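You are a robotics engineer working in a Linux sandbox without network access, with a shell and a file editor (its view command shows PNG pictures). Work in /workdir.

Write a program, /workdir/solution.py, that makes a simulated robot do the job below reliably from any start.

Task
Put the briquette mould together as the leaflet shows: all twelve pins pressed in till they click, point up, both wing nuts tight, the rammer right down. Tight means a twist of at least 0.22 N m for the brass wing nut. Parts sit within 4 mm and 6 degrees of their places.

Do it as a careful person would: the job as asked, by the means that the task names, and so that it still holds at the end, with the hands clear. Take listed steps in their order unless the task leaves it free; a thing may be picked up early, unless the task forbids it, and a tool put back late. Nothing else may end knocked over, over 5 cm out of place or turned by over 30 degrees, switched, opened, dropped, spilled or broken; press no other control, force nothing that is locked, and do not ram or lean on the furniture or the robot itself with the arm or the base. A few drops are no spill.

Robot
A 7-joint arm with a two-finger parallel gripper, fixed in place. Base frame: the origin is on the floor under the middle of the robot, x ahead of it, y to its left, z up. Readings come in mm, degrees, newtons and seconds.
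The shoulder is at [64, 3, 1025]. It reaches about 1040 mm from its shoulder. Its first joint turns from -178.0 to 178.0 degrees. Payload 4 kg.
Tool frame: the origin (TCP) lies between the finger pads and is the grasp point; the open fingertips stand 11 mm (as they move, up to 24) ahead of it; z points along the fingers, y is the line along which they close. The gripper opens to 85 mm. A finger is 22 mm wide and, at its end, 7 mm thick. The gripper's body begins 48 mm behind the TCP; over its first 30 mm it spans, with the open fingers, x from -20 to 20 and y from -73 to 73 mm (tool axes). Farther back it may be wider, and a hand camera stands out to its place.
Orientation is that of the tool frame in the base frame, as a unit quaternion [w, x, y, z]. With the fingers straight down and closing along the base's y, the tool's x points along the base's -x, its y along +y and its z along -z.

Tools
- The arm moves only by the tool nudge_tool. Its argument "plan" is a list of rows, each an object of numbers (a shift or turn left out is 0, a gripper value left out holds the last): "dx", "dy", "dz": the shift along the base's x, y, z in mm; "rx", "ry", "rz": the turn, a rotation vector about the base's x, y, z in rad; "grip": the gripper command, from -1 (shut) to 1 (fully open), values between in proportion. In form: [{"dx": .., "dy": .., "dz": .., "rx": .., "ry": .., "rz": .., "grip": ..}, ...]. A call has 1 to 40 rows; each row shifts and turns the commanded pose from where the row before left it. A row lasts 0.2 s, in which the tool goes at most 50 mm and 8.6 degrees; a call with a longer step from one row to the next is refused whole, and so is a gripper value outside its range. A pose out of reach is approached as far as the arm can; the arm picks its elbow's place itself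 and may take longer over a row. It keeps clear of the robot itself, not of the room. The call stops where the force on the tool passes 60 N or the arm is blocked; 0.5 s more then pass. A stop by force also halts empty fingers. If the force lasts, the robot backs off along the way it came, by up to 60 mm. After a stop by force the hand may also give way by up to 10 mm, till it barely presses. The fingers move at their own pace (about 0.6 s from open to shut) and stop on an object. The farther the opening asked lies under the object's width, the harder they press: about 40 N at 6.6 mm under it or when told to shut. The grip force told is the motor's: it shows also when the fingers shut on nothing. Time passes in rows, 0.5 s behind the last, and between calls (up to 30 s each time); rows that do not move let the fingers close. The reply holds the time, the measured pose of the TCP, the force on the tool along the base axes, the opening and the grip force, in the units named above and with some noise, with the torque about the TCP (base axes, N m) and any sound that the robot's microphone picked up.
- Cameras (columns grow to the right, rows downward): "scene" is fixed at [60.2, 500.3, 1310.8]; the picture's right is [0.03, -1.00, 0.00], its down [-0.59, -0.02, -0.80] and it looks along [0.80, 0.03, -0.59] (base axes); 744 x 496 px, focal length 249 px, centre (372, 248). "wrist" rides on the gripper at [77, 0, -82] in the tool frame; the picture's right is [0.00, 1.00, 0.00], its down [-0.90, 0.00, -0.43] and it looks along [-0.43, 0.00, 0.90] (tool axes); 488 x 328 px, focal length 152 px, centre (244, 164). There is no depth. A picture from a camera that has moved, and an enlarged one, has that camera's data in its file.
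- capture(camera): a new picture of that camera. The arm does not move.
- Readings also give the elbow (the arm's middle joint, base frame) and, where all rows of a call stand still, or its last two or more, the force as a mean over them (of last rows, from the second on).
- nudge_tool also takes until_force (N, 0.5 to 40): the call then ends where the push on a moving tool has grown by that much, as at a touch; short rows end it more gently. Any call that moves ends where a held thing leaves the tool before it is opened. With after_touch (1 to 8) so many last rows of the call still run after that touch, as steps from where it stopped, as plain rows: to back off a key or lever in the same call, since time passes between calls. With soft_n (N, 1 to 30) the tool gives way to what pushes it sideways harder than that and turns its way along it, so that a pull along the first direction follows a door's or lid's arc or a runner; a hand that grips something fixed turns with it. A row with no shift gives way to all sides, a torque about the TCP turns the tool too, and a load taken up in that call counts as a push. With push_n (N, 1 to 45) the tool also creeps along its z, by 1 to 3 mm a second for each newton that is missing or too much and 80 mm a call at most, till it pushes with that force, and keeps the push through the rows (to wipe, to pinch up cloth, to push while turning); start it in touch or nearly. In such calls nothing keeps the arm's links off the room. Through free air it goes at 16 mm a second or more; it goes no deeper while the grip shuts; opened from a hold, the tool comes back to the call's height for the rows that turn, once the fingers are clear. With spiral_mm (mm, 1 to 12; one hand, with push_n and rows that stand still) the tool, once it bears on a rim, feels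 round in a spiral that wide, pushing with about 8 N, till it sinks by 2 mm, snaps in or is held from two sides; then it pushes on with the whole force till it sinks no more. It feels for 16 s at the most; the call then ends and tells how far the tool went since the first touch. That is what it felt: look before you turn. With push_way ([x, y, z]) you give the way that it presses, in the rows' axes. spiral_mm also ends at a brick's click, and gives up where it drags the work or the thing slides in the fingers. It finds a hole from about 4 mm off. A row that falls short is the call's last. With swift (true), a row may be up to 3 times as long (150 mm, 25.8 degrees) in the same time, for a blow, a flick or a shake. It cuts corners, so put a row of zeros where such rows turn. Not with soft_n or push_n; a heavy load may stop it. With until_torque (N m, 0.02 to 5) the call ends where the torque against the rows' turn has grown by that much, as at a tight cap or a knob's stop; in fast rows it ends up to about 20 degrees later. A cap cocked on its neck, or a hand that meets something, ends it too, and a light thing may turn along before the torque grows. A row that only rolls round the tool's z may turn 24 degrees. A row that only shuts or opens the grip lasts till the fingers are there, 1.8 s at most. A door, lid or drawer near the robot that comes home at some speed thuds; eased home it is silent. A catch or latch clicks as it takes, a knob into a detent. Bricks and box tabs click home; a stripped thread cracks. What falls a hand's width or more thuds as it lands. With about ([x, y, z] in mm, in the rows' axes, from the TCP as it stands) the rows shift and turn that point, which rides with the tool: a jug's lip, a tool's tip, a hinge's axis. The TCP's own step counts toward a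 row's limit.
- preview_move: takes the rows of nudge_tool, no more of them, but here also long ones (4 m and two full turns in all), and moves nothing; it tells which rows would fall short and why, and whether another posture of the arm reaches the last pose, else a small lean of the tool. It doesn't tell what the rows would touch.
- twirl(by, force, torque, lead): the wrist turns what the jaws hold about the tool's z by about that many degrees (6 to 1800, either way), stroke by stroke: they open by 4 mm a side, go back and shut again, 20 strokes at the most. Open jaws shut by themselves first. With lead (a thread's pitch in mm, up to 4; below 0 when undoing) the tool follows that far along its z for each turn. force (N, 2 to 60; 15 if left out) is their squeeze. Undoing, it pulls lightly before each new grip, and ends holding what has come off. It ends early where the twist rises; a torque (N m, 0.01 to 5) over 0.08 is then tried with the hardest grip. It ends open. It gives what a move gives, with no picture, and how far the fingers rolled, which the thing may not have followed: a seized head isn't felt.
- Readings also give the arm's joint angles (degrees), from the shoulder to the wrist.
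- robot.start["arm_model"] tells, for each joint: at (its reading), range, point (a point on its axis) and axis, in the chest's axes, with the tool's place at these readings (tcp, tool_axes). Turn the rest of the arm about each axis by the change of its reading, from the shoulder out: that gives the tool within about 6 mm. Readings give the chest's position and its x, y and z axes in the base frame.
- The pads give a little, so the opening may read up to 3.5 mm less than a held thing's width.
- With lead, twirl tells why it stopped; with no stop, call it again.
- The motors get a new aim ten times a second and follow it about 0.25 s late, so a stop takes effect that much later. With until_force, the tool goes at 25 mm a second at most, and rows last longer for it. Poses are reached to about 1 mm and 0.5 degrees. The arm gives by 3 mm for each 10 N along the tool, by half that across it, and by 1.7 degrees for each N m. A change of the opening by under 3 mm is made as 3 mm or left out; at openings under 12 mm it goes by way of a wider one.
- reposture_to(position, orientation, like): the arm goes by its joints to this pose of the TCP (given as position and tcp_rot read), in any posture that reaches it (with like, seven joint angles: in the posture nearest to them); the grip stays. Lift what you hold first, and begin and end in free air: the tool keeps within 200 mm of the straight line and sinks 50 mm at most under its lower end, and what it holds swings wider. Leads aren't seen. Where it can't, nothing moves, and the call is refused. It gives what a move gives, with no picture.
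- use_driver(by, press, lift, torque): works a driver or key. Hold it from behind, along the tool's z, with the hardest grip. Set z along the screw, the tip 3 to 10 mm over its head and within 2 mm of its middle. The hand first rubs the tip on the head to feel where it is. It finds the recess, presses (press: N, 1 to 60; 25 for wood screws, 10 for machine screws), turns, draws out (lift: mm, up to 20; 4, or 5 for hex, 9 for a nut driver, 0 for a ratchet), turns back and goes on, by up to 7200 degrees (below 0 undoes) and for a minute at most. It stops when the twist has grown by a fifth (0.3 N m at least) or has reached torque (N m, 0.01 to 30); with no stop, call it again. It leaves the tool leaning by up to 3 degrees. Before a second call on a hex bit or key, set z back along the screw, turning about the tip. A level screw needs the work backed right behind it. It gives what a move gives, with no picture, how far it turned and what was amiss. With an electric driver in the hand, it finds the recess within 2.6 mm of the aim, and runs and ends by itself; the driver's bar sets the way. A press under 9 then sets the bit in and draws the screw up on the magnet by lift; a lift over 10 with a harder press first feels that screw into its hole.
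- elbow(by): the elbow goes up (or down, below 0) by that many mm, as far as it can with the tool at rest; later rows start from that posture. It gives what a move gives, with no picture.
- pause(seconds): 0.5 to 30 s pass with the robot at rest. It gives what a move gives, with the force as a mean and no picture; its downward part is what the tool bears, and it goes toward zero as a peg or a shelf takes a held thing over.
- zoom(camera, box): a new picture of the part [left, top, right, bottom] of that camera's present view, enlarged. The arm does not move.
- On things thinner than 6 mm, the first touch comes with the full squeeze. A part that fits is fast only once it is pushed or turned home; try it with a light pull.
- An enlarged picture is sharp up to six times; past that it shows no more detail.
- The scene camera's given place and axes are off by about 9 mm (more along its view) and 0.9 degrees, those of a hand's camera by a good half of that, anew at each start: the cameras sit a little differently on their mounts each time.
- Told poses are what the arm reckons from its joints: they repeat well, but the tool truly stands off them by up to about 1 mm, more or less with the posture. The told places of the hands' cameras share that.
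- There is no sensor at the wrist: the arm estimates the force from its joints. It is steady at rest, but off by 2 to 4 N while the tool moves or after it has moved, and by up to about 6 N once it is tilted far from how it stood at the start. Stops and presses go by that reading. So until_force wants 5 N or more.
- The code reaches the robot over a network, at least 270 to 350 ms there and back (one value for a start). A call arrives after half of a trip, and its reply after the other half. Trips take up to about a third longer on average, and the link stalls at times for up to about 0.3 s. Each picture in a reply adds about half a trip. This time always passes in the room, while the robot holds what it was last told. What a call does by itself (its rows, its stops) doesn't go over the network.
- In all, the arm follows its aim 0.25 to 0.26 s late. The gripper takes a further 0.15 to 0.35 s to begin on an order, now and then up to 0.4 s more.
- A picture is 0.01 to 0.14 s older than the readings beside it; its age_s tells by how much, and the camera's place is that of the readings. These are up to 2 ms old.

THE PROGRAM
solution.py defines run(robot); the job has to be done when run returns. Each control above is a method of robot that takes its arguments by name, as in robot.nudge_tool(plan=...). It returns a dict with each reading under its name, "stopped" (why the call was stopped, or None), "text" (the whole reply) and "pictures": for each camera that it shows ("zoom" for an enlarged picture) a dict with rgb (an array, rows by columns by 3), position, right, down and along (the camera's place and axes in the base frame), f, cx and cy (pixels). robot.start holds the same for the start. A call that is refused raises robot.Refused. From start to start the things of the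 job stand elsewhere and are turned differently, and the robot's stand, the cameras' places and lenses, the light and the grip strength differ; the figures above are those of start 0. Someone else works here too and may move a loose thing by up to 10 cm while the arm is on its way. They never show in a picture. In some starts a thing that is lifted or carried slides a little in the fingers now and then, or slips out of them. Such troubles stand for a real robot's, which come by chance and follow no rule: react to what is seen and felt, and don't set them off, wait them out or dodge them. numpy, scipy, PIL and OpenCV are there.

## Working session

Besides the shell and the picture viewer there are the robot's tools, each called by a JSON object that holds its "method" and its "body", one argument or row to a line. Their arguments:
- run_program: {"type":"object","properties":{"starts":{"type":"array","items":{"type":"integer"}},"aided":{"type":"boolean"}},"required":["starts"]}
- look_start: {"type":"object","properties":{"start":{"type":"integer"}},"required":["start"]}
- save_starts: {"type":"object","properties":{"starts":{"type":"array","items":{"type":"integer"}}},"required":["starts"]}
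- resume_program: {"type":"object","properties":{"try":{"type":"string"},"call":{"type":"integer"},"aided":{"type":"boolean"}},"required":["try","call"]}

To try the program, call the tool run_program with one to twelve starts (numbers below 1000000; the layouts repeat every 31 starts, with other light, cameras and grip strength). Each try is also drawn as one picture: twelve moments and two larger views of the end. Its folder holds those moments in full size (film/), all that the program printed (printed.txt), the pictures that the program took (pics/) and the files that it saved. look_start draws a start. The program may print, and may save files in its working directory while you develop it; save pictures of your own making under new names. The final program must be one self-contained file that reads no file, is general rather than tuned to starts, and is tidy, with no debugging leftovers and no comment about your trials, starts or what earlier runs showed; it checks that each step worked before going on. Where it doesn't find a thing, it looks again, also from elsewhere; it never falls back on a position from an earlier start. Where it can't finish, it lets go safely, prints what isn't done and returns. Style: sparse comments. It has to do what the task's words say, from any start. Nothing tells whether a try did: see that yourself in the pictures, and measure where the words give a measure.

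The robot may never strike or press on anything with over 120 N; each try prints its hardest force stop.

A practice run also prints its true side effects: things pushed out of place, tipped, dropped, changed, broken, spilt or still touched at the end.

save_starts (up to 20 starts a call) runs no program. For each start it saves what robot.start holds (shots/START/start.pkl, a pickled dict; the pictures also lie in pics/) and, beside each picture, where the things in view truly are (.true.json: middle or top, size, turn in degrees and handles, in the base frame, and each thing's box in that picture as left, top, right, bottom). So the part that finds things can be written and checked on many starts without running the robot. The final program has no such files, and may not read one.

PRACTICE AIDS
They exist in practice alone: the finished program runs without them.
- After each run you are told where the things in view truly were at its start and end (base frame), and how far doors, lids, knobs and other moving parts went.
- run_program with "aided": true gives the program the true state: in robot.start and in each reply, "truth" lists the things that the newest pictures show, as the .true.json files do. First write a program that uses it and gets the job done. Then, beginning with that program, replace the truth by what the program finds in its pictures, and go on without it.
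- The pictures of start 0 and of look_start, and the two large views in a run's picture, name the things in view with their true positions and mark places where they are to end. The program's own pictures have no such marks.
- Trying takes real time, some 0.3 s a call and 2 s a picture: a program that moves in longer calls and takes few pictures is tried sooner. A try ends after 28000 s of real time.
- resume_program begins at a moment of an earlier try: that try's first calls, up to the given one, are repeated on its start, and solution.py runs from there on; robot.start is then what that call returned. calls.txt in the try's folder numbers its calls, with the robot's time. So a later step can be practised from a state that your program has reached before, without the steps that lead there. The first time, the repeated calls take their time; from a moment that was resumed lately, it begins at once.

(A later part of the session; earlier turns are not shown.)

```bash
cd /workdir && ls -la src dev && cat src/a_geom.py src/b_view.py
```

```text
dev:
total 80
drwxr-xr-x 2 agent agent 4096 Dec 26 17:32 .
drwxr-xr-x 9 agent agent 4096 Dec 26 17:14 ..
-rw-r--r-- 1 agent agent  376 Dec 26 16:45 X0.npy
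-rw-r--r-- 1 agent agent  232 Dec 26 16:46 X1.npy
-rw-r--r-- 1 agent agent  301 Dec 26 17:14 build.sh
-rw-r--r-- 1 agent agent 2692 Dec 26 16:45 cal1.py
-rw-r--r-- 1 agent agent 2232 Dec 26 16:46 cal2.py
-rw-r--r-- 1 agent agent  805 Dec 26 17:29 calls.py
-rw-r--r-- 1 agent agent 1125 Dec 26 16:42 kin.py
-rw-r--r-- 1 agent agent  169 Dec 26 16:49 last.sh
-rw-r--r-- 1 agent agent 3386 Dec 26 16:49 lib0.py
-rw-r--r-- 1 agent agent 1010 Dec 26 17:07 m.py
-rw-r--r-- 1 agent agent  568 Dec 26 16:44 mont.py
-rw-r--r-- 1 agent agent 2827 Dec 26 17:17 off.py
-rw-r--r-- 1 agent agent 8677 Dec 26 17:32 old_job.py
-rw-r--r-- 1 agent agent  180 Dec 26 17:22 p1.py
-rw-r--r-- 1 agent agent 1428 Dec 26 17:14 survey.py
-rw-r--r-- 1 agent agent 1747 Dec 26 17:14 wrap.py

src:
total 76
drwxr-xr-x 2 agent agent  4096 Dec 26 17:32 .
drwxr-xr-x 9 agent agent  4096 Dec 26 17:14 ..
-rw-r--r-- 1 agent agent  2267 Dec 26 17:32 a_geom.py
-rw-r--r-- 1 agent agent 12955 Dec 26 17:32 b_view.py
-rw-r--r-- 1 agent agent  5309 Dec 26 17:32 c_parts.py
-rw-r--r-- 1 agent agent  4817 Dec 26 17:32 d_nut.py
-rw-r--r-- 1 agent agent  4703 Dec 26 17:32 d_room.py
-rw-r--r-- 1 agent agent  6428 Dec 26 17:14 e_arm.py
-rw-r--r-- 1 agent agent 12433 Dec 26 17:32 f_bench.py
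"""Assembles the briquette mould: pins, lifter, barrel, wing nuts, rammer. Units: mm, degrees, N."""
import cv2
import numpy as np
from numpy.linalg import inv, norm
from scipy import ndimage
from scipy.spatial import ConvexHull
from scipy.spatial.transform import Rotation

UP = np.array([0.0, 0.0, 1.0])


class Trouble(Exception):
    """A step could not be done."""


class Dropped(Trouble):
    """The held part left the fingers."""


# ---------------------------------------------------------------- poses (4 x 4)

def shift(x=0.0, y=0.0, z=0.0):
    T = np.eye(4)
    T[:3, 3] = x, y, z
    return T


def turn(x=0.0, y=0.0, z=0.0):
    T = np.eye(4)
    T[:3, :3] = Rotation.from_rotvec([x, y, z], degrees=True).as_matrix()
    return T


def stand(p, yaw=0.0):
    return shift(*p) @ turn(z=yaw)


def down(p, yaw, tilt=0.0):
    """Tool pointing down, its x toward yaw, leaning so that it points that way by tilt."""
    return stand(p, yaw) @ turn(y=-tilt) @ turn(x=180)


def apply(T, P):
    return np.asarray(P, float) @ T[:3, :3].T + T[:3, 3]


def moved(T, x):
    """T shifted by x[:3] and turned by x[3:] about its own origin, in the outer axes."""
    M = turn(*x[3:6]) @ T
    M[:3, 3] = T[:3, 3] + x[:3]
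    return M


def between(A, B):
    return np.r_[B[:3, 3] - A[:3, 3], Rotation.from_matrix(B[:3, :3] @ A[:3, :3].T).as_rotvec(degrees=True)]


def heading(v):
    return float(np.degrees(np.arctan2(v[1], v[0])))


def yaw_of(T):
    return heading(T[:, 0])


def lean_of(T):
    return float(np.degrees(np.arccos(np.clip(T[2, 2], -1, 1))))


def wrap(a, period=360.0):
    return (a + period / 2) % period - period / 2


def polar(r, a, z=0.0):
    a = np.radians(a)
    return np.stack(np.broadcast_arrays(r * np.cos(a), r * np.sin(a), z), -1)


def gap(a, b):
    return norm(np.asarray(a)[..., :2] - np.asarray(b)[..., :2], axis=-1)


def box(xs, ys, zs):
    return np.array([[x, y, z] for x in xs for y in ys for z in zs], float)


def drum(r, z0, z1, at=(0, 0)):
    return np.concatenate([polar(r, np.arange(0, 360, 18), z) for z in (z0, z1)]) + np.r_[at[:2], 0]


def tip_ahead(width):
    """How far the fingertips stand ahead of the TCP at this opening."""
    return float(np.sqrt(57.15 ** 2 - (width / 2 - 4.9) ** 2) - 32.5)


# ---------------------------------------------------------------- pictures

class View:
    """A picture with its camera's pose. A wrist picture follows the shared mount, which gets calibrated."""

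    def __init__(self, pic, tool=None, mount=None, width=85.0):
        self.rgb = cv2.GaussianBlur(pic["rgb"].astype(np.float32), (0, 0), 0.7)
        self.f, self.centre = pic["f"], np.array([pic["cx"], pic["cy"]]) - 0.5
        self.told = shift(*pic["position"])
        self.told[:3, :3] = Rotation.from_matrix(np.array([pic["right"], pic["down"], pic["along"]]).T).as_matrix()
        self.tool, self.mount = tool, mount
        self.free = np.ones(self.rgb.shape[:2], np.float32)
        if tool is not None:
            self.hide_fingers(width)

    @property
    def pose(self):
        return self.told if self.tool is None else self.tool @ self.mount

    @property
    def eye(self):
        return self.pose[:3, 3]

    def project(self, P, pose=None):
        T = self.pose if pose is None else pose
        c = (np.asarray(P, float) - T[:3, 3]) @ T[:3, :3]
        return self.f * c[..., :2] / np.maximum(c[..., 2:], 1.0) + self.centre

    def on_plane(self, uv, z):
        T = self.pose
        uv = np.asarray(uv, float)
        d = np.concatenate([(uv - self.centre) / self.f, np.ones_like(uv[..., :1])], -1) @ T[:3, :3].T
        return T[:3, 3] + d * (z - T[2, 3]) / np.minimum(d[..., 2:], -1e-3)

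    def scale(self, p):
        return self.f / norm(self.eye - p)

    def hide(self, P):
        cv2.fillConvexPoly(self.free, cv2.convexHull(np.clip(self.project(P), -9e3, 9e3).astype(np.int32)), 0)

    def hide_fingers(self, width):
        tip, w = tip_ahead(width), width / 2
        for s in (-1, 1):
            self.hide(apply(self.tool, box((-12.5, 12.5), (s * (w - 1.5), s * (w + 15)), (tip - 42, tip + 1.5))))
            self.hide(apply(self.tool, box((-21, 21), (s * (w - 2), s * (w + 34)), (tip - 52, tip - 36))))
            self.hide(apply(self.tool, np.r_[box((-21, 21), (s * (w - 2), s * (w + 34)), (tip - 50,)),
                                             box((-21, 21), (0, s * 72), (-65,))]))

    def sample(self, image, uv):
        uv = np.clip(uv, -9e3, 9e3).astype(np.float32)
        flat = uv.reshape(uv.shape[0], -1, 2)
        out = cv2.remap(image, flat[..., 0], flat[..., 1], cv2.INTER_LINEAR, borderMode=cv2.BORDER_CONSTANT)
        return out.reshape(uv.shape[:-1] + image.shape[2:])

    def plan(self, centre, half, step):
        """The picture redrawn from straight above on the level of centre: colours, validity, places."""
        g = np.arange(-half, half + step / 2, step)
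        P = np.stack(np.broadcast_arrays(centre[0] + g[None, :], centre[1] + g[:, None], centre[2]), -1)
        uv = self.project(P)
        blur = 0.4 * step * self.scale(centre)
        rgb = cv2.GaussianBlur(self.rgb, (0, 0), blur) if blur > 0.7 else self.rgb
        return self.sample(rgb, uv), self.sample(self.free, uv) > 0.99, P


def greenness(rgb):
    return (rgb[..., 1] - rgb[..., 0]) / 300


def redness(rgb):
    return (rgb[..., 0] - 2 * rgb[..., 1] + rgb[..., 2]) / (rgb[..., 0] + 30)


def brassiness(rgb):
    return (rgb[..., 1] - rgb[..., 2]) / (np.maximum(rgb[..., 0], rgb[..., 1]) + 12)


class Shape:
    """Edges of a part as seen from above: points with the level direction that leads off the part."""
    TOP, FAR, NEAR = 0, 1, 2

    def __init__(self, tint=None, level=0.0, period=360):
        self.tint, self.level, self.period = tint, level, period
        self.P, self.out, self.kind, self.rods = np.zeros((0, 3)), np.zeros((0, 3)), np.zeros(0), []

    def add(self, P, out, kind):
        self.P, self.out = np.r_[self.P, P], np.r_[self.out, np.broadcast_to(out, P.shape)]
        self.kind = np.r_[self.kind, np.full(len(P), kind)]

    def ring(self, c, r, kind=TOP, hole=False, keep=None):
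        out = polar(1.0, np.linspace(0, 360, int(np.clip(2.2 * r, 18, 110)), endpoint=False))
        if keep is not None:
            out = out[keep(r * out)]
        self.add(np.asarray(c) + r * out, -out if hole else out, kind)

    def line(self, *corners, kind=TOP):
        """Straight edges that have the part on their left."""
        for a, b in zip(corners, corners[1:]):
            self.add(np.linspace(a, b, int(norm(b - a) / 3) + 2), np.cross(b - a, UP) / norm(b - a), kind)

    def rod(self, c, r, z0, z1, sides=True, taper=0.0):
        self.rods.append((np.asarray(c, float)[:2], r, z0, z1, sides, taper))

    def seen_from(self, eye):
        facing = ((eye - self.P) * self.out).sum(1) > 0
        keep = (self.kind == self.TOP) | ((self.kind == self.NEAR) == facing)
        P, out = self.P[keep], self.out[keep]
        along = np.cross(UP, out)
        for c, r, z0, z1, sides, taper in self.rods:
            cosine = (r - taper * (eye[2] - z0)) / max(gap(eye, c), 1e-6)
            if sides and abs(cosine) < 0.8:
                rise = np.linspace(1, z1 - z0 - 1, int((z1 - z0) / (1.2 if taper else 3)) + 1)[:, None]
                for s in (-1, 1):
                    o = np.tile(polar(1.0, heading(eye[:2] - c) + s * np.degrees(np.arccos(cosine))), (len(rise), 1))
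                    P, out = np.r_[P, np.r_[c, z0] + (r - taper * rise) * o + rise * UP], np.r_[out, o]
                    along = np.r_[along, UP - taper * o]
        clear = np.ones(len(P), bool)
        d = eye - P
        for c, r, z0, z1, _, taper in self.rods:
            r -= taper * (z1 - z0)
            t = ((c - P[:, :2]) * d[:, :2]).sum(1) / ((d[:, :2] ** 2).sum(1) + 1e-9)
            lo, hi = np.maximum((z0 - P[:, 2]) / d[:, 2], 0), (z1 - P[:, 2]) / d[:, 2]
            nearest = gap(P + np.clip(t, lo, hi)[:, None] * d, c)
            clear &= (hi < 1e-3) | (nearest > np.where(gap(P, c) > r + 0.1, r + 0.7, r - 0.1))
        return P[clear], along[clear], out[clear]


class Solid:
    """A part made of convex pieces, known by its outline from wherever it is seen."""
    tint = None

    def __init__(self, pieces):
        self.pieces, self.middle = pieces, np.concatenate(pieces).mean(0)

    def seen_from(self, eye):
        ahead = (self.middle - eye) / norm(self.middle - eye)
        axes = np.linalg.svd(ahead[None])[2][1:]

        def flat(P):
            return (200 * (P - eye) @ axes.T / ((P - eye) @ ahead)[:, None]).astype(np.float32)
        hulls = [P[cv2.convexHull(flat(P), returnPoints=False)[:, 0]] for P in self.pieces]
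        points, along = [], []
        for hull in hulls:
            others = [flat(h) for h in hulls if h is not hull]
            for a, b in zip(hull, np.roll(hull, -1, 0)):
                n = int(norm(b - a) / 1.5 + 0.5)
                P = a + np.outer(np.arange(n) + 0.5, b - a) / max(n, 1)
                for p, uv in zip(P, flat(P).tolist() if n else ()):
                    if all(cv2.pointPolygonTest(h, uv, True) < -0.6 for h in others):
                        points.append(p)
                        along.append((b - a) / norm(b - a))
        return np.array(points), np.array(along), np.cross(along, ahead)


def find_edges(view, shape, T, span):
    """Looks across each edge of the shape, span mm either way: its points, their normals and finds in the picture."""
    P, along, out = shape.seen_from(apply(inv(T), view.eye))
    uv = view.project(apply(T, P))
    t = view.project(apply(T, P + along)) - uv
    t /= norm(t, axis=1)[:, None] + 1e-9
    n = t[:, ::-1] * [1, -1]
    n *= np.where(((view.project(apply(T, P + out)) - uv) * n).sum(1) < 0, -1, 1)[:, None]
    reach = max(span * view.scale(T[:3, 3]), 2.0)
    s = np.arange(-int(reach) - 2, int(reach) + 3.0)
    grid = uv[:, None, None] + s[:, None, None] * n[:, None, None] + np.array([-1.5, 0, 1.5])[:, None] * t[:, None, None]
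    if not len(P):
        return P, n, uv, np.zeros(0)
    ok = view.sample(view.free, grid).min((1, 2)) > 0.99
    line = view.sample(view.rgb, grid).mean(2)
    if shape.tint:
        line = shape.tint(line)
        step = np.maximum(line[:, :-2] - line[:, 2:], 0)
    else:
        step = norm(line[:, :-2] - line[:, 2:], axis=2) / (line[:, 1:-1].sum(2) + 90)
    s, rows = s[1:-1], np.arange(len(P))
    peak = (step[:, 1:-1] >= step[:, :-2]) & (step[:, 1:-1] >= step[:, 2:])
    k = 1 + np.argmax(peak * np.sqrt(step[:, 1:-1]) * np.exp(-0.5 * (s[1:-1] / reach) ** 2), 1)
    a, b, c = step[rows, k - 1], step[rows, k], step[rows, k + 1]
    at = s[k] + np.clip(0.5 * (a - c) / np.minimum(a - 2 * b + c, -1e-9), -0.5, 0.5)
    weight = np.clip(b / 0.025 - 0.4, 0, 1) * peak[rows, k - 1]
    return P[ok], n[ok], (uv + at[:, None] * n)[ok], weight[ok]


def edge_errors(view, found, T, pose=None):
    P, n, uv, _ = found
    return ((view.project(apply(T, P), pose) - uv) * n).sum(1) / view.scale(T[:3, 3])


def descend(errors, weights, prior, x, width, rounds=4):
    """Robust least squares: errors(x) beyond width count for nothing, x is held to 0 within prior."""
    for _ in range(rounds):
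        e = errors(x)
        J = np.stack([(errors(x + 0.01 * d) - e) / 0.01 for d in np.eye(len(x))], 1)
        w = weights * np.clip(1 - (e / width) ** 2, 0, 1) ** 2
        hold = 1.0 / np.asarray(prior, float) ** 2
        x = x - np.linalg.solve(J.T @ (w[:, None] * J) + np.diag(hold), J.T @ (w * e) + hold * x)
    return x


RESTING = (30, 30, 0.3, 0.1, 0.1, 30)
FREE = (30, 30, 10, 10, 10, 30)


def fit(views, shape, T0, prior=RESTING, spans=(5, 3, 1.5, 1)):
    """The pose near T0 at which the shape's edges lie on the pictures', and the share of them that do."""
    x = np.zeros(6)
    for span in spans:
        found = [find_edges(v, shape, moved(T0, x), span) for v in views]
        weights = np.concatenate([f[3] for f in found])
        if len(weights) < 12:
            return T0, 0.0

        def errors(y):
            T = moved(T0, y)
            return np.concatenate([edge_errors(v, f, T) for v, f in zip(views, found)])
        x = descend(errors, weights, prior, x, 1.2 * span)
    close = max(0.45, 0.7 / min(v.scale(T0[:3, 3]) for v in views))
    return moved(T0, x), float((weights * (abs(errors(x)) < close)).mean())


def edge_field(rgb, valid, tint):
    """Edge directions as complex numbers of length up to 1; without a tint their angle is doubled."""
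    rgb = cv2.GaussianBlur(rgb, (0, 0), 0.8)
    image = tint(rgb)[..., None] if tint else rgb
    gy, gx = np.gradient(image, axis=(0, 1))
    if tint:
        field = -(gx + 1j * gy)[..., 0]
        field /= abs(field) + 0.012
    else:
        field = ((gx + 1j * gy) ** 2).sum(2) / (rgb.sum(2) + 90) ** 2
        field /= abs(field) + 0.012 ** 2
    return field * ndimage.binary_erosion(valid, iterations=3)


def peaks(score, apart, count):
    top = np.argwhere((score == ndimage.maximum_filter(score, apart)) & (score > 0))
    return [tuple(k) for k in top[np.argsort(-score[tuple(top.T)])[:count]]]


def search(view, shape, centre, half, step=2.0, count=3):
    """Likely poses, best first and with their scores, of a part that stands at the height of centre."""
    rgb, valid, P = view.plan(np.asarray(centre) + shape.level * UP, half, step)
    field = edge_field(rgb, valid, shape.tint)
    flat = (abs(shape.P[:, 2] - shape.level) < 1) & (shape.kind != shape.NEAR)
    at, out = shape.P[flat] @ [1, 1j, 0] / step, shape.out[flat] @ [1, 1j, 0]
    r, yaws, scores = int(abs(at).max()) + 2, np.arange(0, shape.period, 5.0), []
    for w in np.exp(1j * np.radians(yaws)):
        kernel = np.zeros((2 * r + 1, 2 * r + 1), complex)
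        np.add.at(kernel, (np.rint((at * w).imag + r).astype(int), np.rint((at * w).real + r).astype(int)),
                  (out * w) ** (1 if shape.tint else 2) / len(at))
        scores.append(sum(cv2.filter2D(part(field).astype(np.float32), -1, part(kernel).astype(np.float32),
                                       borderType=cv2.BORDER_CONSTANT) for part in (np.real, np.imag)))
    best, which = np.max(scores, 0), np.argmax(scores, 0)
    return [(stand(P[k] - shape.level * UP, yaws[which[k]]), float(best[k])) for k in peaks(best, int(40 / step), count)]


def calibrate(views, shape, T0, mount):
    """Corrects the camera's mount, in place, so that all views agree on one pose of the shape."""
    told, x = mount.copy(), np.zeros(12)
    each = [fit([v], shape, T0, (30, 30, 10, 1, 1, 30), (9, 6, 4, 2.5, 1.5))[0] for v in views]
    for width in (30, 3, 1.5, 1, 0.7):
        found = [find_edges(v, shape, T, 1.2) for v, T in zip(views, each)]

        def errors(y):
            T, M = moved(T0, y[:6]), moved(told, y[6:])
            return np.concatenate([edge_errors(v, f, T, v.tool @ M) for v, f in zip(views, found)])
        weights = np.concatenate([f[3] for f in found])
        x = descend(errors, weights, (50, 50, 50, 0.05, 0.05, 30, 5, 5, 1, 1, 1, 1), x, width)
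        if width < 30:
            mount[:] = moved(told, x[6:])
            each = [moved(T0, x[:6])] * len(views)
    return each[0], float((weights * (abs(errors(x)) < 0.6)).mean())
```

```bash
cd /workdir && cat src/c_parts.py src/d_nut.py src/d_room.py
```

```text
# ---------------------------------------------------------------- the parts

HOLES = np.r_[polar(15.0, 45 + 90 * np.arange(4)), polar(36.5, 22.5 + 45 * np.arange(8))]
RACK = box(44.0 * np.arange(-1.5, 2), (-50, 0, 50), (0,))
BOARD_THICK, BASE_THICK, STUD_AT, STUD_TOP = 12.0, 20.0, 80.0, 93.0
PIN_LENGTH, PIN_DEPTH, PIN_GRIP = 85.0, 16.0, 28.0
LIFTER_THICK, POST_AT, POST_TOP = 4.5, 74.3, 40.0
BARREL_HIGH, BARREL_WALL = 74.0, 53.4
RAMMER_HIGH, KNOB_AT = 116.0, 102.0

# The room that each part takes up, as convex pieces.
BULK = {
    "board": [box((-450, 450), (-170, 170), (0,))],
    "rack": [box((-90, 90), (-72, 72), (-70,))],
    "base": [box((-100, 100), (-65, 65), (0,))] + [drum(4, 0, STUD_TOP, (x, 0)) for x in (-STUD_AT, STUD_AT)],
    "pin": [np.r_[drum(6, 0, PIN_LENGTH - 10), drum(2.25, PIN_LENGTH, PIN_LENGTH)[:20]]],
    "lifter": [drum(59, 0, LIFTER_THICK), box((-13, 13), (-86, -70, 70, 86), (0, LIFTER_THICK))]
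    + [drum(7.5, 0, POST_TOP, (0, y)) for y in (-POST_AT, POST_AT)],
    "barrel": [drum(55, 0, BARREL_HIGH)] + [box((56 * s, 75 * s, 93 * s), (-14, 14), (71, BARREL_HIGH)) for s in (-1, 1)],
    "rammer": [drum(50, 0, 10.5), drum(17, 90, RAMMER_HIGH)],
}


def warmth(rgb):
    return (rgb[..., 0] - rgb[..., 2]) / (rgb[..., 0] + rgb[..., 2] + 60)


def board_shape():
    """Origin in the middle of the top face, x along it."""
    s = Shape(warmth)
    for z, kind in ((0, s.FAR), (-BOARD_THICK, s.NEAR)):
        s.line(*box((450,), (-170, 170), (z,)), *box((-450,), (170, -170), (z,)), np.array([450, -170, z]), kind=kind)
    return s


def base_shape(pins=(), barrel=False):
    """Origin in the middle of the top face, x through the studs."""
    s = Shape(greenness, level=-2.2, period=180)
    for k in pins:
        s.rod(HOLES[k], 7.0, 0, PIN_LENGTH - PIN_DEPTH, sides=False)
    if barrel:
        s.rod((0, 0), 57.0, 0, LIFTER_THICK + BARREL_HIGH, sides=False)
    for side in (0, 180):
        R = turn(z=side)
        s.rod(apply(R, [STUD_AT, 0, 0]), 4.5, 0, STUD_TOP, sides=False)
        for z, kind in ((-2.2, s.FAR), (-BASE_THICK, s.NEAR)):
            s.line(*apply(R, [[99.7, -59, z], [99.7, 59, z]]), kind=kind)
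            s.line(*apply(R, [[94, 64.5, z], [-94, 64.5, z]]), kind=kind)
    return s


def lifter_shape():
    """Origin under the middle, y through the posts."""
    s = Shape(level=LIFTER_THICK, period=180)
    for c in HOLES:
        s.ring(c + LIFTER_THICK * UP, 6.5, hole=True)
    for z, kind in ((LIFTER_THICK, s.FAR), (0, s.NEAR)):
        s.ring([0, 0, z], 58.8, kind, keep=lambda P: abs(P[:, 0]) > 15)
        for side in (0, 180):
            s.line(*apply(turn(z=side), [[12.9, 61, z], [12.9, 85.8, z], [-12.9, 85.8, z], [-12.9, 61, z]]), kind=kind)
    for y in (-POST_AT, POST_AT):
        s.rod((0, y), 7.6, LIFTER_THICK, POST_TOP)
        s.ring([0, y, POST_TOP - 1], 7.6, s.FAR)
    return s


def barrel_shape():
    """Origin under the middle, x through the ears."""
    s = Shape(redness, level=BARREL_HIGH, period=180)
    s.ring([0, 0, BARREL_HIGH], 54.7, s.FAR, keep=lambda P: abs(P[:, 1]) > 16)
    s.ring([0, 0, 0], 54.7, s.NEAR, keep=lambda P: abs(P[:, 1]) > 24)
    s.ring([0, 0, BARREL_HIGH], 52.1, s.FAR, hole=True)
    for side in (0, 180):
        R = turn(z=side)
        for z, kind in ((BARREL_HIGH, s.FAR), (BARREL_HIGH - 2.5, s.NEAR)):
            s.ring(apply(R, [STUD_AT, 0, z]), 5.1, kind, hole=True)
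            s.line(*apply(R, [[57, -13.8, z], [92.9, -13.8, z], [92.9, 13.8, z], [57, 13.8, z]]), kind=kind)
    s.rod((0, 0), 54.7, 0, BARREL_HIGH - 3.5)
    return s


def rammer_shape():
    """Origin under the middle of its plate."""
    s = Shape(level=10.5, period=90)
    for c in HOLES:
        s.ring(c + 10.5 * UP, 6.4, hole=True)
    s.ring([0, 0, 10.5], 49.8)
    s.ring([0, 0, 0], 49.8, s.NEAR)
    s.rod((0, 0), 5.0, 10.5, 89)
    s.rod((0, 0), 17.0, 90, 110)
    return s


def pin_shape():
    """Origin at the point."""
    s = Shape()
    s.ring([0, 0, 0], 2.25)
    s.rod((0, 0), 6.0, -10, 0, taper=0.375)
    s.rod((0, 0), 6.0, -60, -10)
    return s


def lying_pin_shape():
    """Origin under the middle, x toward the point."""
    s = Shape(level=6.0)
    s.line(*np.c_[[-42.5, 32.5, 42.5, 42.5, 32.5, -42.5, -42.5], [-6, -6, -2.25, 2.25, 6, 6, -6], [6.0] * 7])
    return s


def tip_map(view, centre, half):
    """How much each place on that level looks like a pin's small bare top, and the places."""
    rgb, valid, P = view.plan(centre, half, 1.0)
    pale = rgb[..., 2] - 0.5 * rgb[..., 0]
    spot = (cv2.GaussianBlur(pale, (0, 0), 1.3) - cv2.GaussianBlur(pale, (0, 0), 3.5)) / (cv2.GaussianBlur(rgb[..., 0], (0, 0), 8) + 30)
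    return np.clip(spot / 0.04, -1, 1) * ndimage.binary_erosion(valid, iterations=6), P


def find_rack(view, centre, half):
    """The pose of the grid of pin points, and its score."""
    spot, P = tip_map(view, centre, half)
    spot = cv2.GaussianBlur(spot.astype(np.float32), (0, 0), 1.0)
    best = (None, 0.0)
    for yaw in np.arange(0, 180, 1.5):
        total = sum(np.roll(spot, (-v, -u), (0, 1)) for u, v, _ in np.rint(apply(turn(z=yaw), RACK)).astype(int)) / len(RACK)
        k = np.unravel_index(total.argmax(), total.shape)
        if total[k] > best[1]:
            best = stand(P[k], yaw), float(total[k])
    return best


# A wing nut: origin under its hub, z along the thread, x through the wings.
HUB_RADIUS, HUB_HIGH, WING_THICK = 8.3, 12.2, 3.7
WING = np.array([[7.0, 2.7], [13.8, 5.6], [20.6, 16.2], [18.8, 21.8], [12.3, 20.9], [7.0, 11.5]])
NUT_PIECES = [drum(HUB_RADIUS, 0, HUB_HIGH)] + [
    np.array([[s * x, y * WING_THICK / 2, z] for x, z in WING for y in (-1, 1)]) for s in (-1, 1)]
NUT_MIDDLE = np.array([0.0, 0.0, 11.0])
BULK["nut"] = NUT_PIECES


def brass_spots(view):
    """Labels of the patches that are yellower than the wood, and the yellowness they were cut at."""
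    b = brassiness(view.rgb) * (view.free > 0)
    warm = b[(b > 0.1) & (view.rgb[..., 0] > 1.15 * view.rgb[..., 1])]
    cut = max(np.median(warm) + 0.11, 0.3) if len(warm) > 0.1 * b.size else 0.33
    labels, _ = ndimage.label(ndimage.binary_closing(b > cut, iterations=1))
    return labels, b, cut


def spot_nuts(view, z):
    """Places at the height z where the picture shows brass of a nut's size."""
    labels, b, cut = brass_spots(view)
    joined = ndimage.label(ndimage.binary_dilation(labels > 0, iterations=2))[0] * (labels > 0)
    found = []
    for k, part in enumerate(ndimage.find_objects(joined), 1):
        v, u = np.nonzero(joined[part] == k)
        uv = np.c_[u + part[1].start, v + part[0].start]
        p = view.on_plane(uv.mean(0), z)
        scale = view.scale(p)
        if 90 < len(uv) / scale ** 2 < 900 and np.ptp(uv, axis=0).max() / scale < 70 and b[uv[:, 1], uv[:, 0]].max() > cut + 0.1:
            found.append(p)
    return found


def nut_outline(view, near):
    """The patch of brass nearest to that place, and the points of its outline."""
    labels, b, cut = brass_spots(view)
    scale, aim = view.scale(near), view.project(near)
    joined = ndimage.label(ndimage.binary_dilation(labels > 0, iterations=int(scale) + 1))[0] * (labels > 0)
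    big = [k for k in range(1, joined.max() + 1) if 70 < (joined == k).sum() / scale ** 2 < 1200]
    if not big:
        return None
    mask = joined == min(big, key=lambda k: norm(np.array(ndimage.center_of_mass(joined == k))[::-1] - aim))
    size = 2 * int(1.2 * scale) + 1
    mask = cv2.morphologyEx(mask.astype(np.uint8), cv2.MORPH_CLOSE, cv2.getStructuringElement(cv2.MORPH_ELLIPSE, (size, size)))
    mask = ndimage.binary_fill_holes(mask).astype(np.uint8)
    edge = np.concatenate(cv2.findContours(mask, cv2.RETR_EXTERNAL, cv2.CHAIN_APPROX_NONE)[0])[:, 0]
    edge = edge[cv2.erode(view.free, np.ones((5, 5)), borderValue=0)[edge[:, 1], edge[:, 0]] > 0]
    return (mask, edge[::len(edge) // 130 + 1].astype(float)) if len(edge) > 30 else None


def nut_hulls(view, T):
    return [cv2.convexHull(view.project(apply(T, P)).astype(np.float32))[:, 0] for P in NUT_PIECES]


def outline_errors(view, edge, T):
    distances = []
    for hull in nut_hulls(view, T):
        side = np.roll(hull, -1, 0) - hull
        n = side[:, ::-1] * [1, -1] / (norm(side, axis=1)[:, None] + 1e-9)
        distances.append((edge @ n.T - (hull * n).sum(1)).max(1))
    return (np.min(distances, 0) + 0.5) / view.scale(T[:3, 3])


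def overlap(view, mask, T):
    drawn = np.zeros_like(mask)
    for hull in nut_hulls(view, T):
        cv2.fillConvexPoly(drawn, np.clip(hull, -9e3, 9e3).astype(np.int32), 1)
    drawn[view.free == 0] = 0
    return np.count_nonzero(drawn & mask) / max(np.count_nonzero(drawn | mask), 1)


def match_outlines(seen, T0):
    middle, x = T0 @ shift(*NUT_MIDDLE), np.zeros(6)

    def errors(y):
        T = moved(middle, y) @ shift(*-NUT_MIDDLE)
        return np.concatenate([outline_errors(v, edge, T) for v, (_, edge) in seen])
    for width in (9, 4, 2, 1.2):
        x = descend(errors, 1.0, (30, 30, 30, 60, 60, 60), x, width, 3)
    return moved(middle, x) @ shift(*-NUT_MIDDLE)


def fit_nut(views, near):
    """The pose of the nut that the views show near that place, and the share of its edges that match."""
    seen = [(v, o) for v in views if (o := nut_outline(v, near))]
    if len(seen) < 2:
        return None, 0.0
    A, rhs = 1e-4 * np.eye(3), 1e-4 * np.asarray(near)
    for v, (mask, _) in seen:
        ray = v.on_plane(ndimage.center_of_mass(mask)[::-1], near[2]) - v.eye
        across = np.eye(3) - np.outer(ray, ray) / (ray @ ray)
        A, rhs = A + across, rhs + across @ v.eye
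    middle = np.linalg.solve(A, rhs)
    guesses = [stand(middle, yaw) @ turn(x=tip) @ turn(z=roll) @ shift(*-NUT_MIDDLE) for yaw in range(0, 360, 20)
               for tip, roll in ((0, 0), (90, 0), (90, 30), (90, -30), (90, 65), (90, -65), (55, 0), (125, 0), (180, 0))]
    guesses.sort(key=lambda T: -sum(overlap(v, mask, T) for v, (mask, _) in seen))
    fits = [fit(views, Solid(NUT_PIECES), match_outlines(seen, T), (5, 5, 5, 20, 20, 20), (2, 1.5, 1, 0.7)) for T in guesses[:7]]
    return max(fits, key=lambda found: found[1])


# ---------------------------------------------------------------- keeping clear

def finger_points(width):
    tip, w = tip_ahead(width), width / 2
    P = np.r_[box(np.linspace(-11, 11, 5), (w, w + 7), tip - np.array([0, 5, 11, 18, 27, 37])),
              box((-7.5, 0, 7.5), (w + 13.5,), tip - np.array([5, 12, 22, 32])),
              box((-14, -5, 5, 14), (w + 8, w + 16, w + 24), (tip - 42,)),
              box((-20, -10, 0, 10, 20), (w + 8, w + 16, w + 24, w + 32), (tip - 51,))]
    return np.r_[P, P * [1, -1, 1]]


def body_points(width):
    links = box((-15, 15), np.outer((-1, 1), (width / 2 + 32, width / 4 + 47, 64)).ravel(), (-48, -64))
    return np.concatenate([links, drum(40, -66, -90), drum(45, -115, -140), drum(48, -170, -200), drum(48, -250, -320),
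                           box((55, 75, 96), (-22, 0, 22), (-112, -90, -70))])


class Relief:
    """The height of everything known on the table, as two maps: a close one and one with room to spare."""
    CELL = 1.5

    def __init__(self, centre, table, pieces):
        self.corner = np.asarray(centre[:2]) - 750
        self.close = np.full((1000, 1000), table, np.float32)
        for P in sorted(pieces, key=lambda P: P[:, 2].max()):
            hull = cv2.convexHull(np.rint((P[:, :2] - self.corner) / self.CELL * 16).astype(np.int32))
            cv2.fillConvexPoly(self.close, hull, float(P[:, 2].max()), shift=4)
        self.roomy = cv2.dilate(self.close, cv2.getStructuringElement(cv2.MORPH_ELLIPSE, (17, 17)))
        self.close = cv2.dilate(self.close, cv2.getStructuringElement(cv2.MORPH_CROSS, (3, 3)))

    def height(self, P, roomy=False):
        k = np.clip(np.rint((P[..., :2] - self.corner) / self.CELL).astype(int), 0, 999)
        return (self.roomy if roomy else self.close)[k[..., 1], k[..., 0]]

    def above(self, P, roomy=False):
        return (P[..., 2] - self.height(P, roomy)).min(-1)

    def clearance(self, T, *widths):
        """How far the hand stays above things at this pose, at each of these openings."""
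        fingers = np.concatenate([finger_points(w) for w in widths])
        return min(self.above(apply(T, fingers)), self.above(apply(T, body_points(max(widths))), True) - 4)


class Grasp:
    """A pose of the tool, the width that it shuts on, the opening it comes with, and its cost."""

    def __init__(self, tool, width, opening, cost=0.0):
        self.tool, self.width, self.opening, self.cost = tool, width, opening, cost


def tilt_of(tool):
    return 180 - lean_of(tool)


def tools_across(axis, tilts):
    """The orientations that close along the axis, leaning by each tilt, with the camera on the upper side."""
    for y in (axis / norm(axis), -axis / norm(axis)):
        z = y * y[2] - UP
        T = np.eye(4)
        T[:3, :3] = np.c_[np.cross(y, z) / norm(z), y, z / norm(z)]
        for tilt in tilts:
            yield T @ turn(y=tilt)


def skin(pieces, spacing=1.2):
    """Points spread over the edges of convex pieces."""
    points = []
    for P in pieces:
        hull = ConvexHull(P)
        for face, others, plane in zip(hull.simplices, hull.neighbors, hull.equations):
            for k, other in enumerate(others):
                if plane[:3] @ hull.equations[other, :3] < 0.999:
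                    a, b = P[np.delete(face, k)]
                    points.append(np.linspace(a, b, int(norm(b - a) / spacing) + 2))
    points = np.concatenate(points)
    return points[np.unique(np.rint(points / spacing), axis=0, return_index=True)[1]]


def pinches(points, centre, axis, width, relief, tilts):
    """Grasps of a small part, given by points on it, that close along the axis about centre.

    A grasp costs less the deeper both contacts lie in the pads."""
    opening, tip = max(width + 9, 16), tip_ahead(width)
    fingers = np.r_[finger_points(width), finger_points(opening)]
    offsets = box(np.arange(-12, 13, 2.0), (0,), np.arange(0, 17, 1.0))
    found = []
    for R in tools_across(axis, tilts):
        Q = (points - centre) @ R[:3, :3]
        depth = np.minimum(11 - abs(Q[:, 0] + offsets[:, :1]), offsets[:, 2:] - Q[:, 2])
        side = Q[:, 1]
        hold = np.minimum(*(np.max(depth, 1, where=(s * side > width / 2 - 1.0), initial=-9) for s in (-1, 1)))
        foul = np.max(depth, 1, where=abs(side) > width / 2 + 1.5, initial=-9)
        at = centre - (offsets * [1, 0, -1] + tip * UP) @ R[:3, :3].T
        room = relief.above(at[:, None] + apply(R, fingers))
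        worth = np.where((foul < -1.2) & (room > 0.4), np.minimum(hold, 7) + 0.3 * np.minimum(room, 3), -9)
        k = worth.argmax()
        if worth[k] > 1.8:
            found.append(Grasp(shift(*at[k]) @ R, width, opening, -worth[k]))
    return found
```

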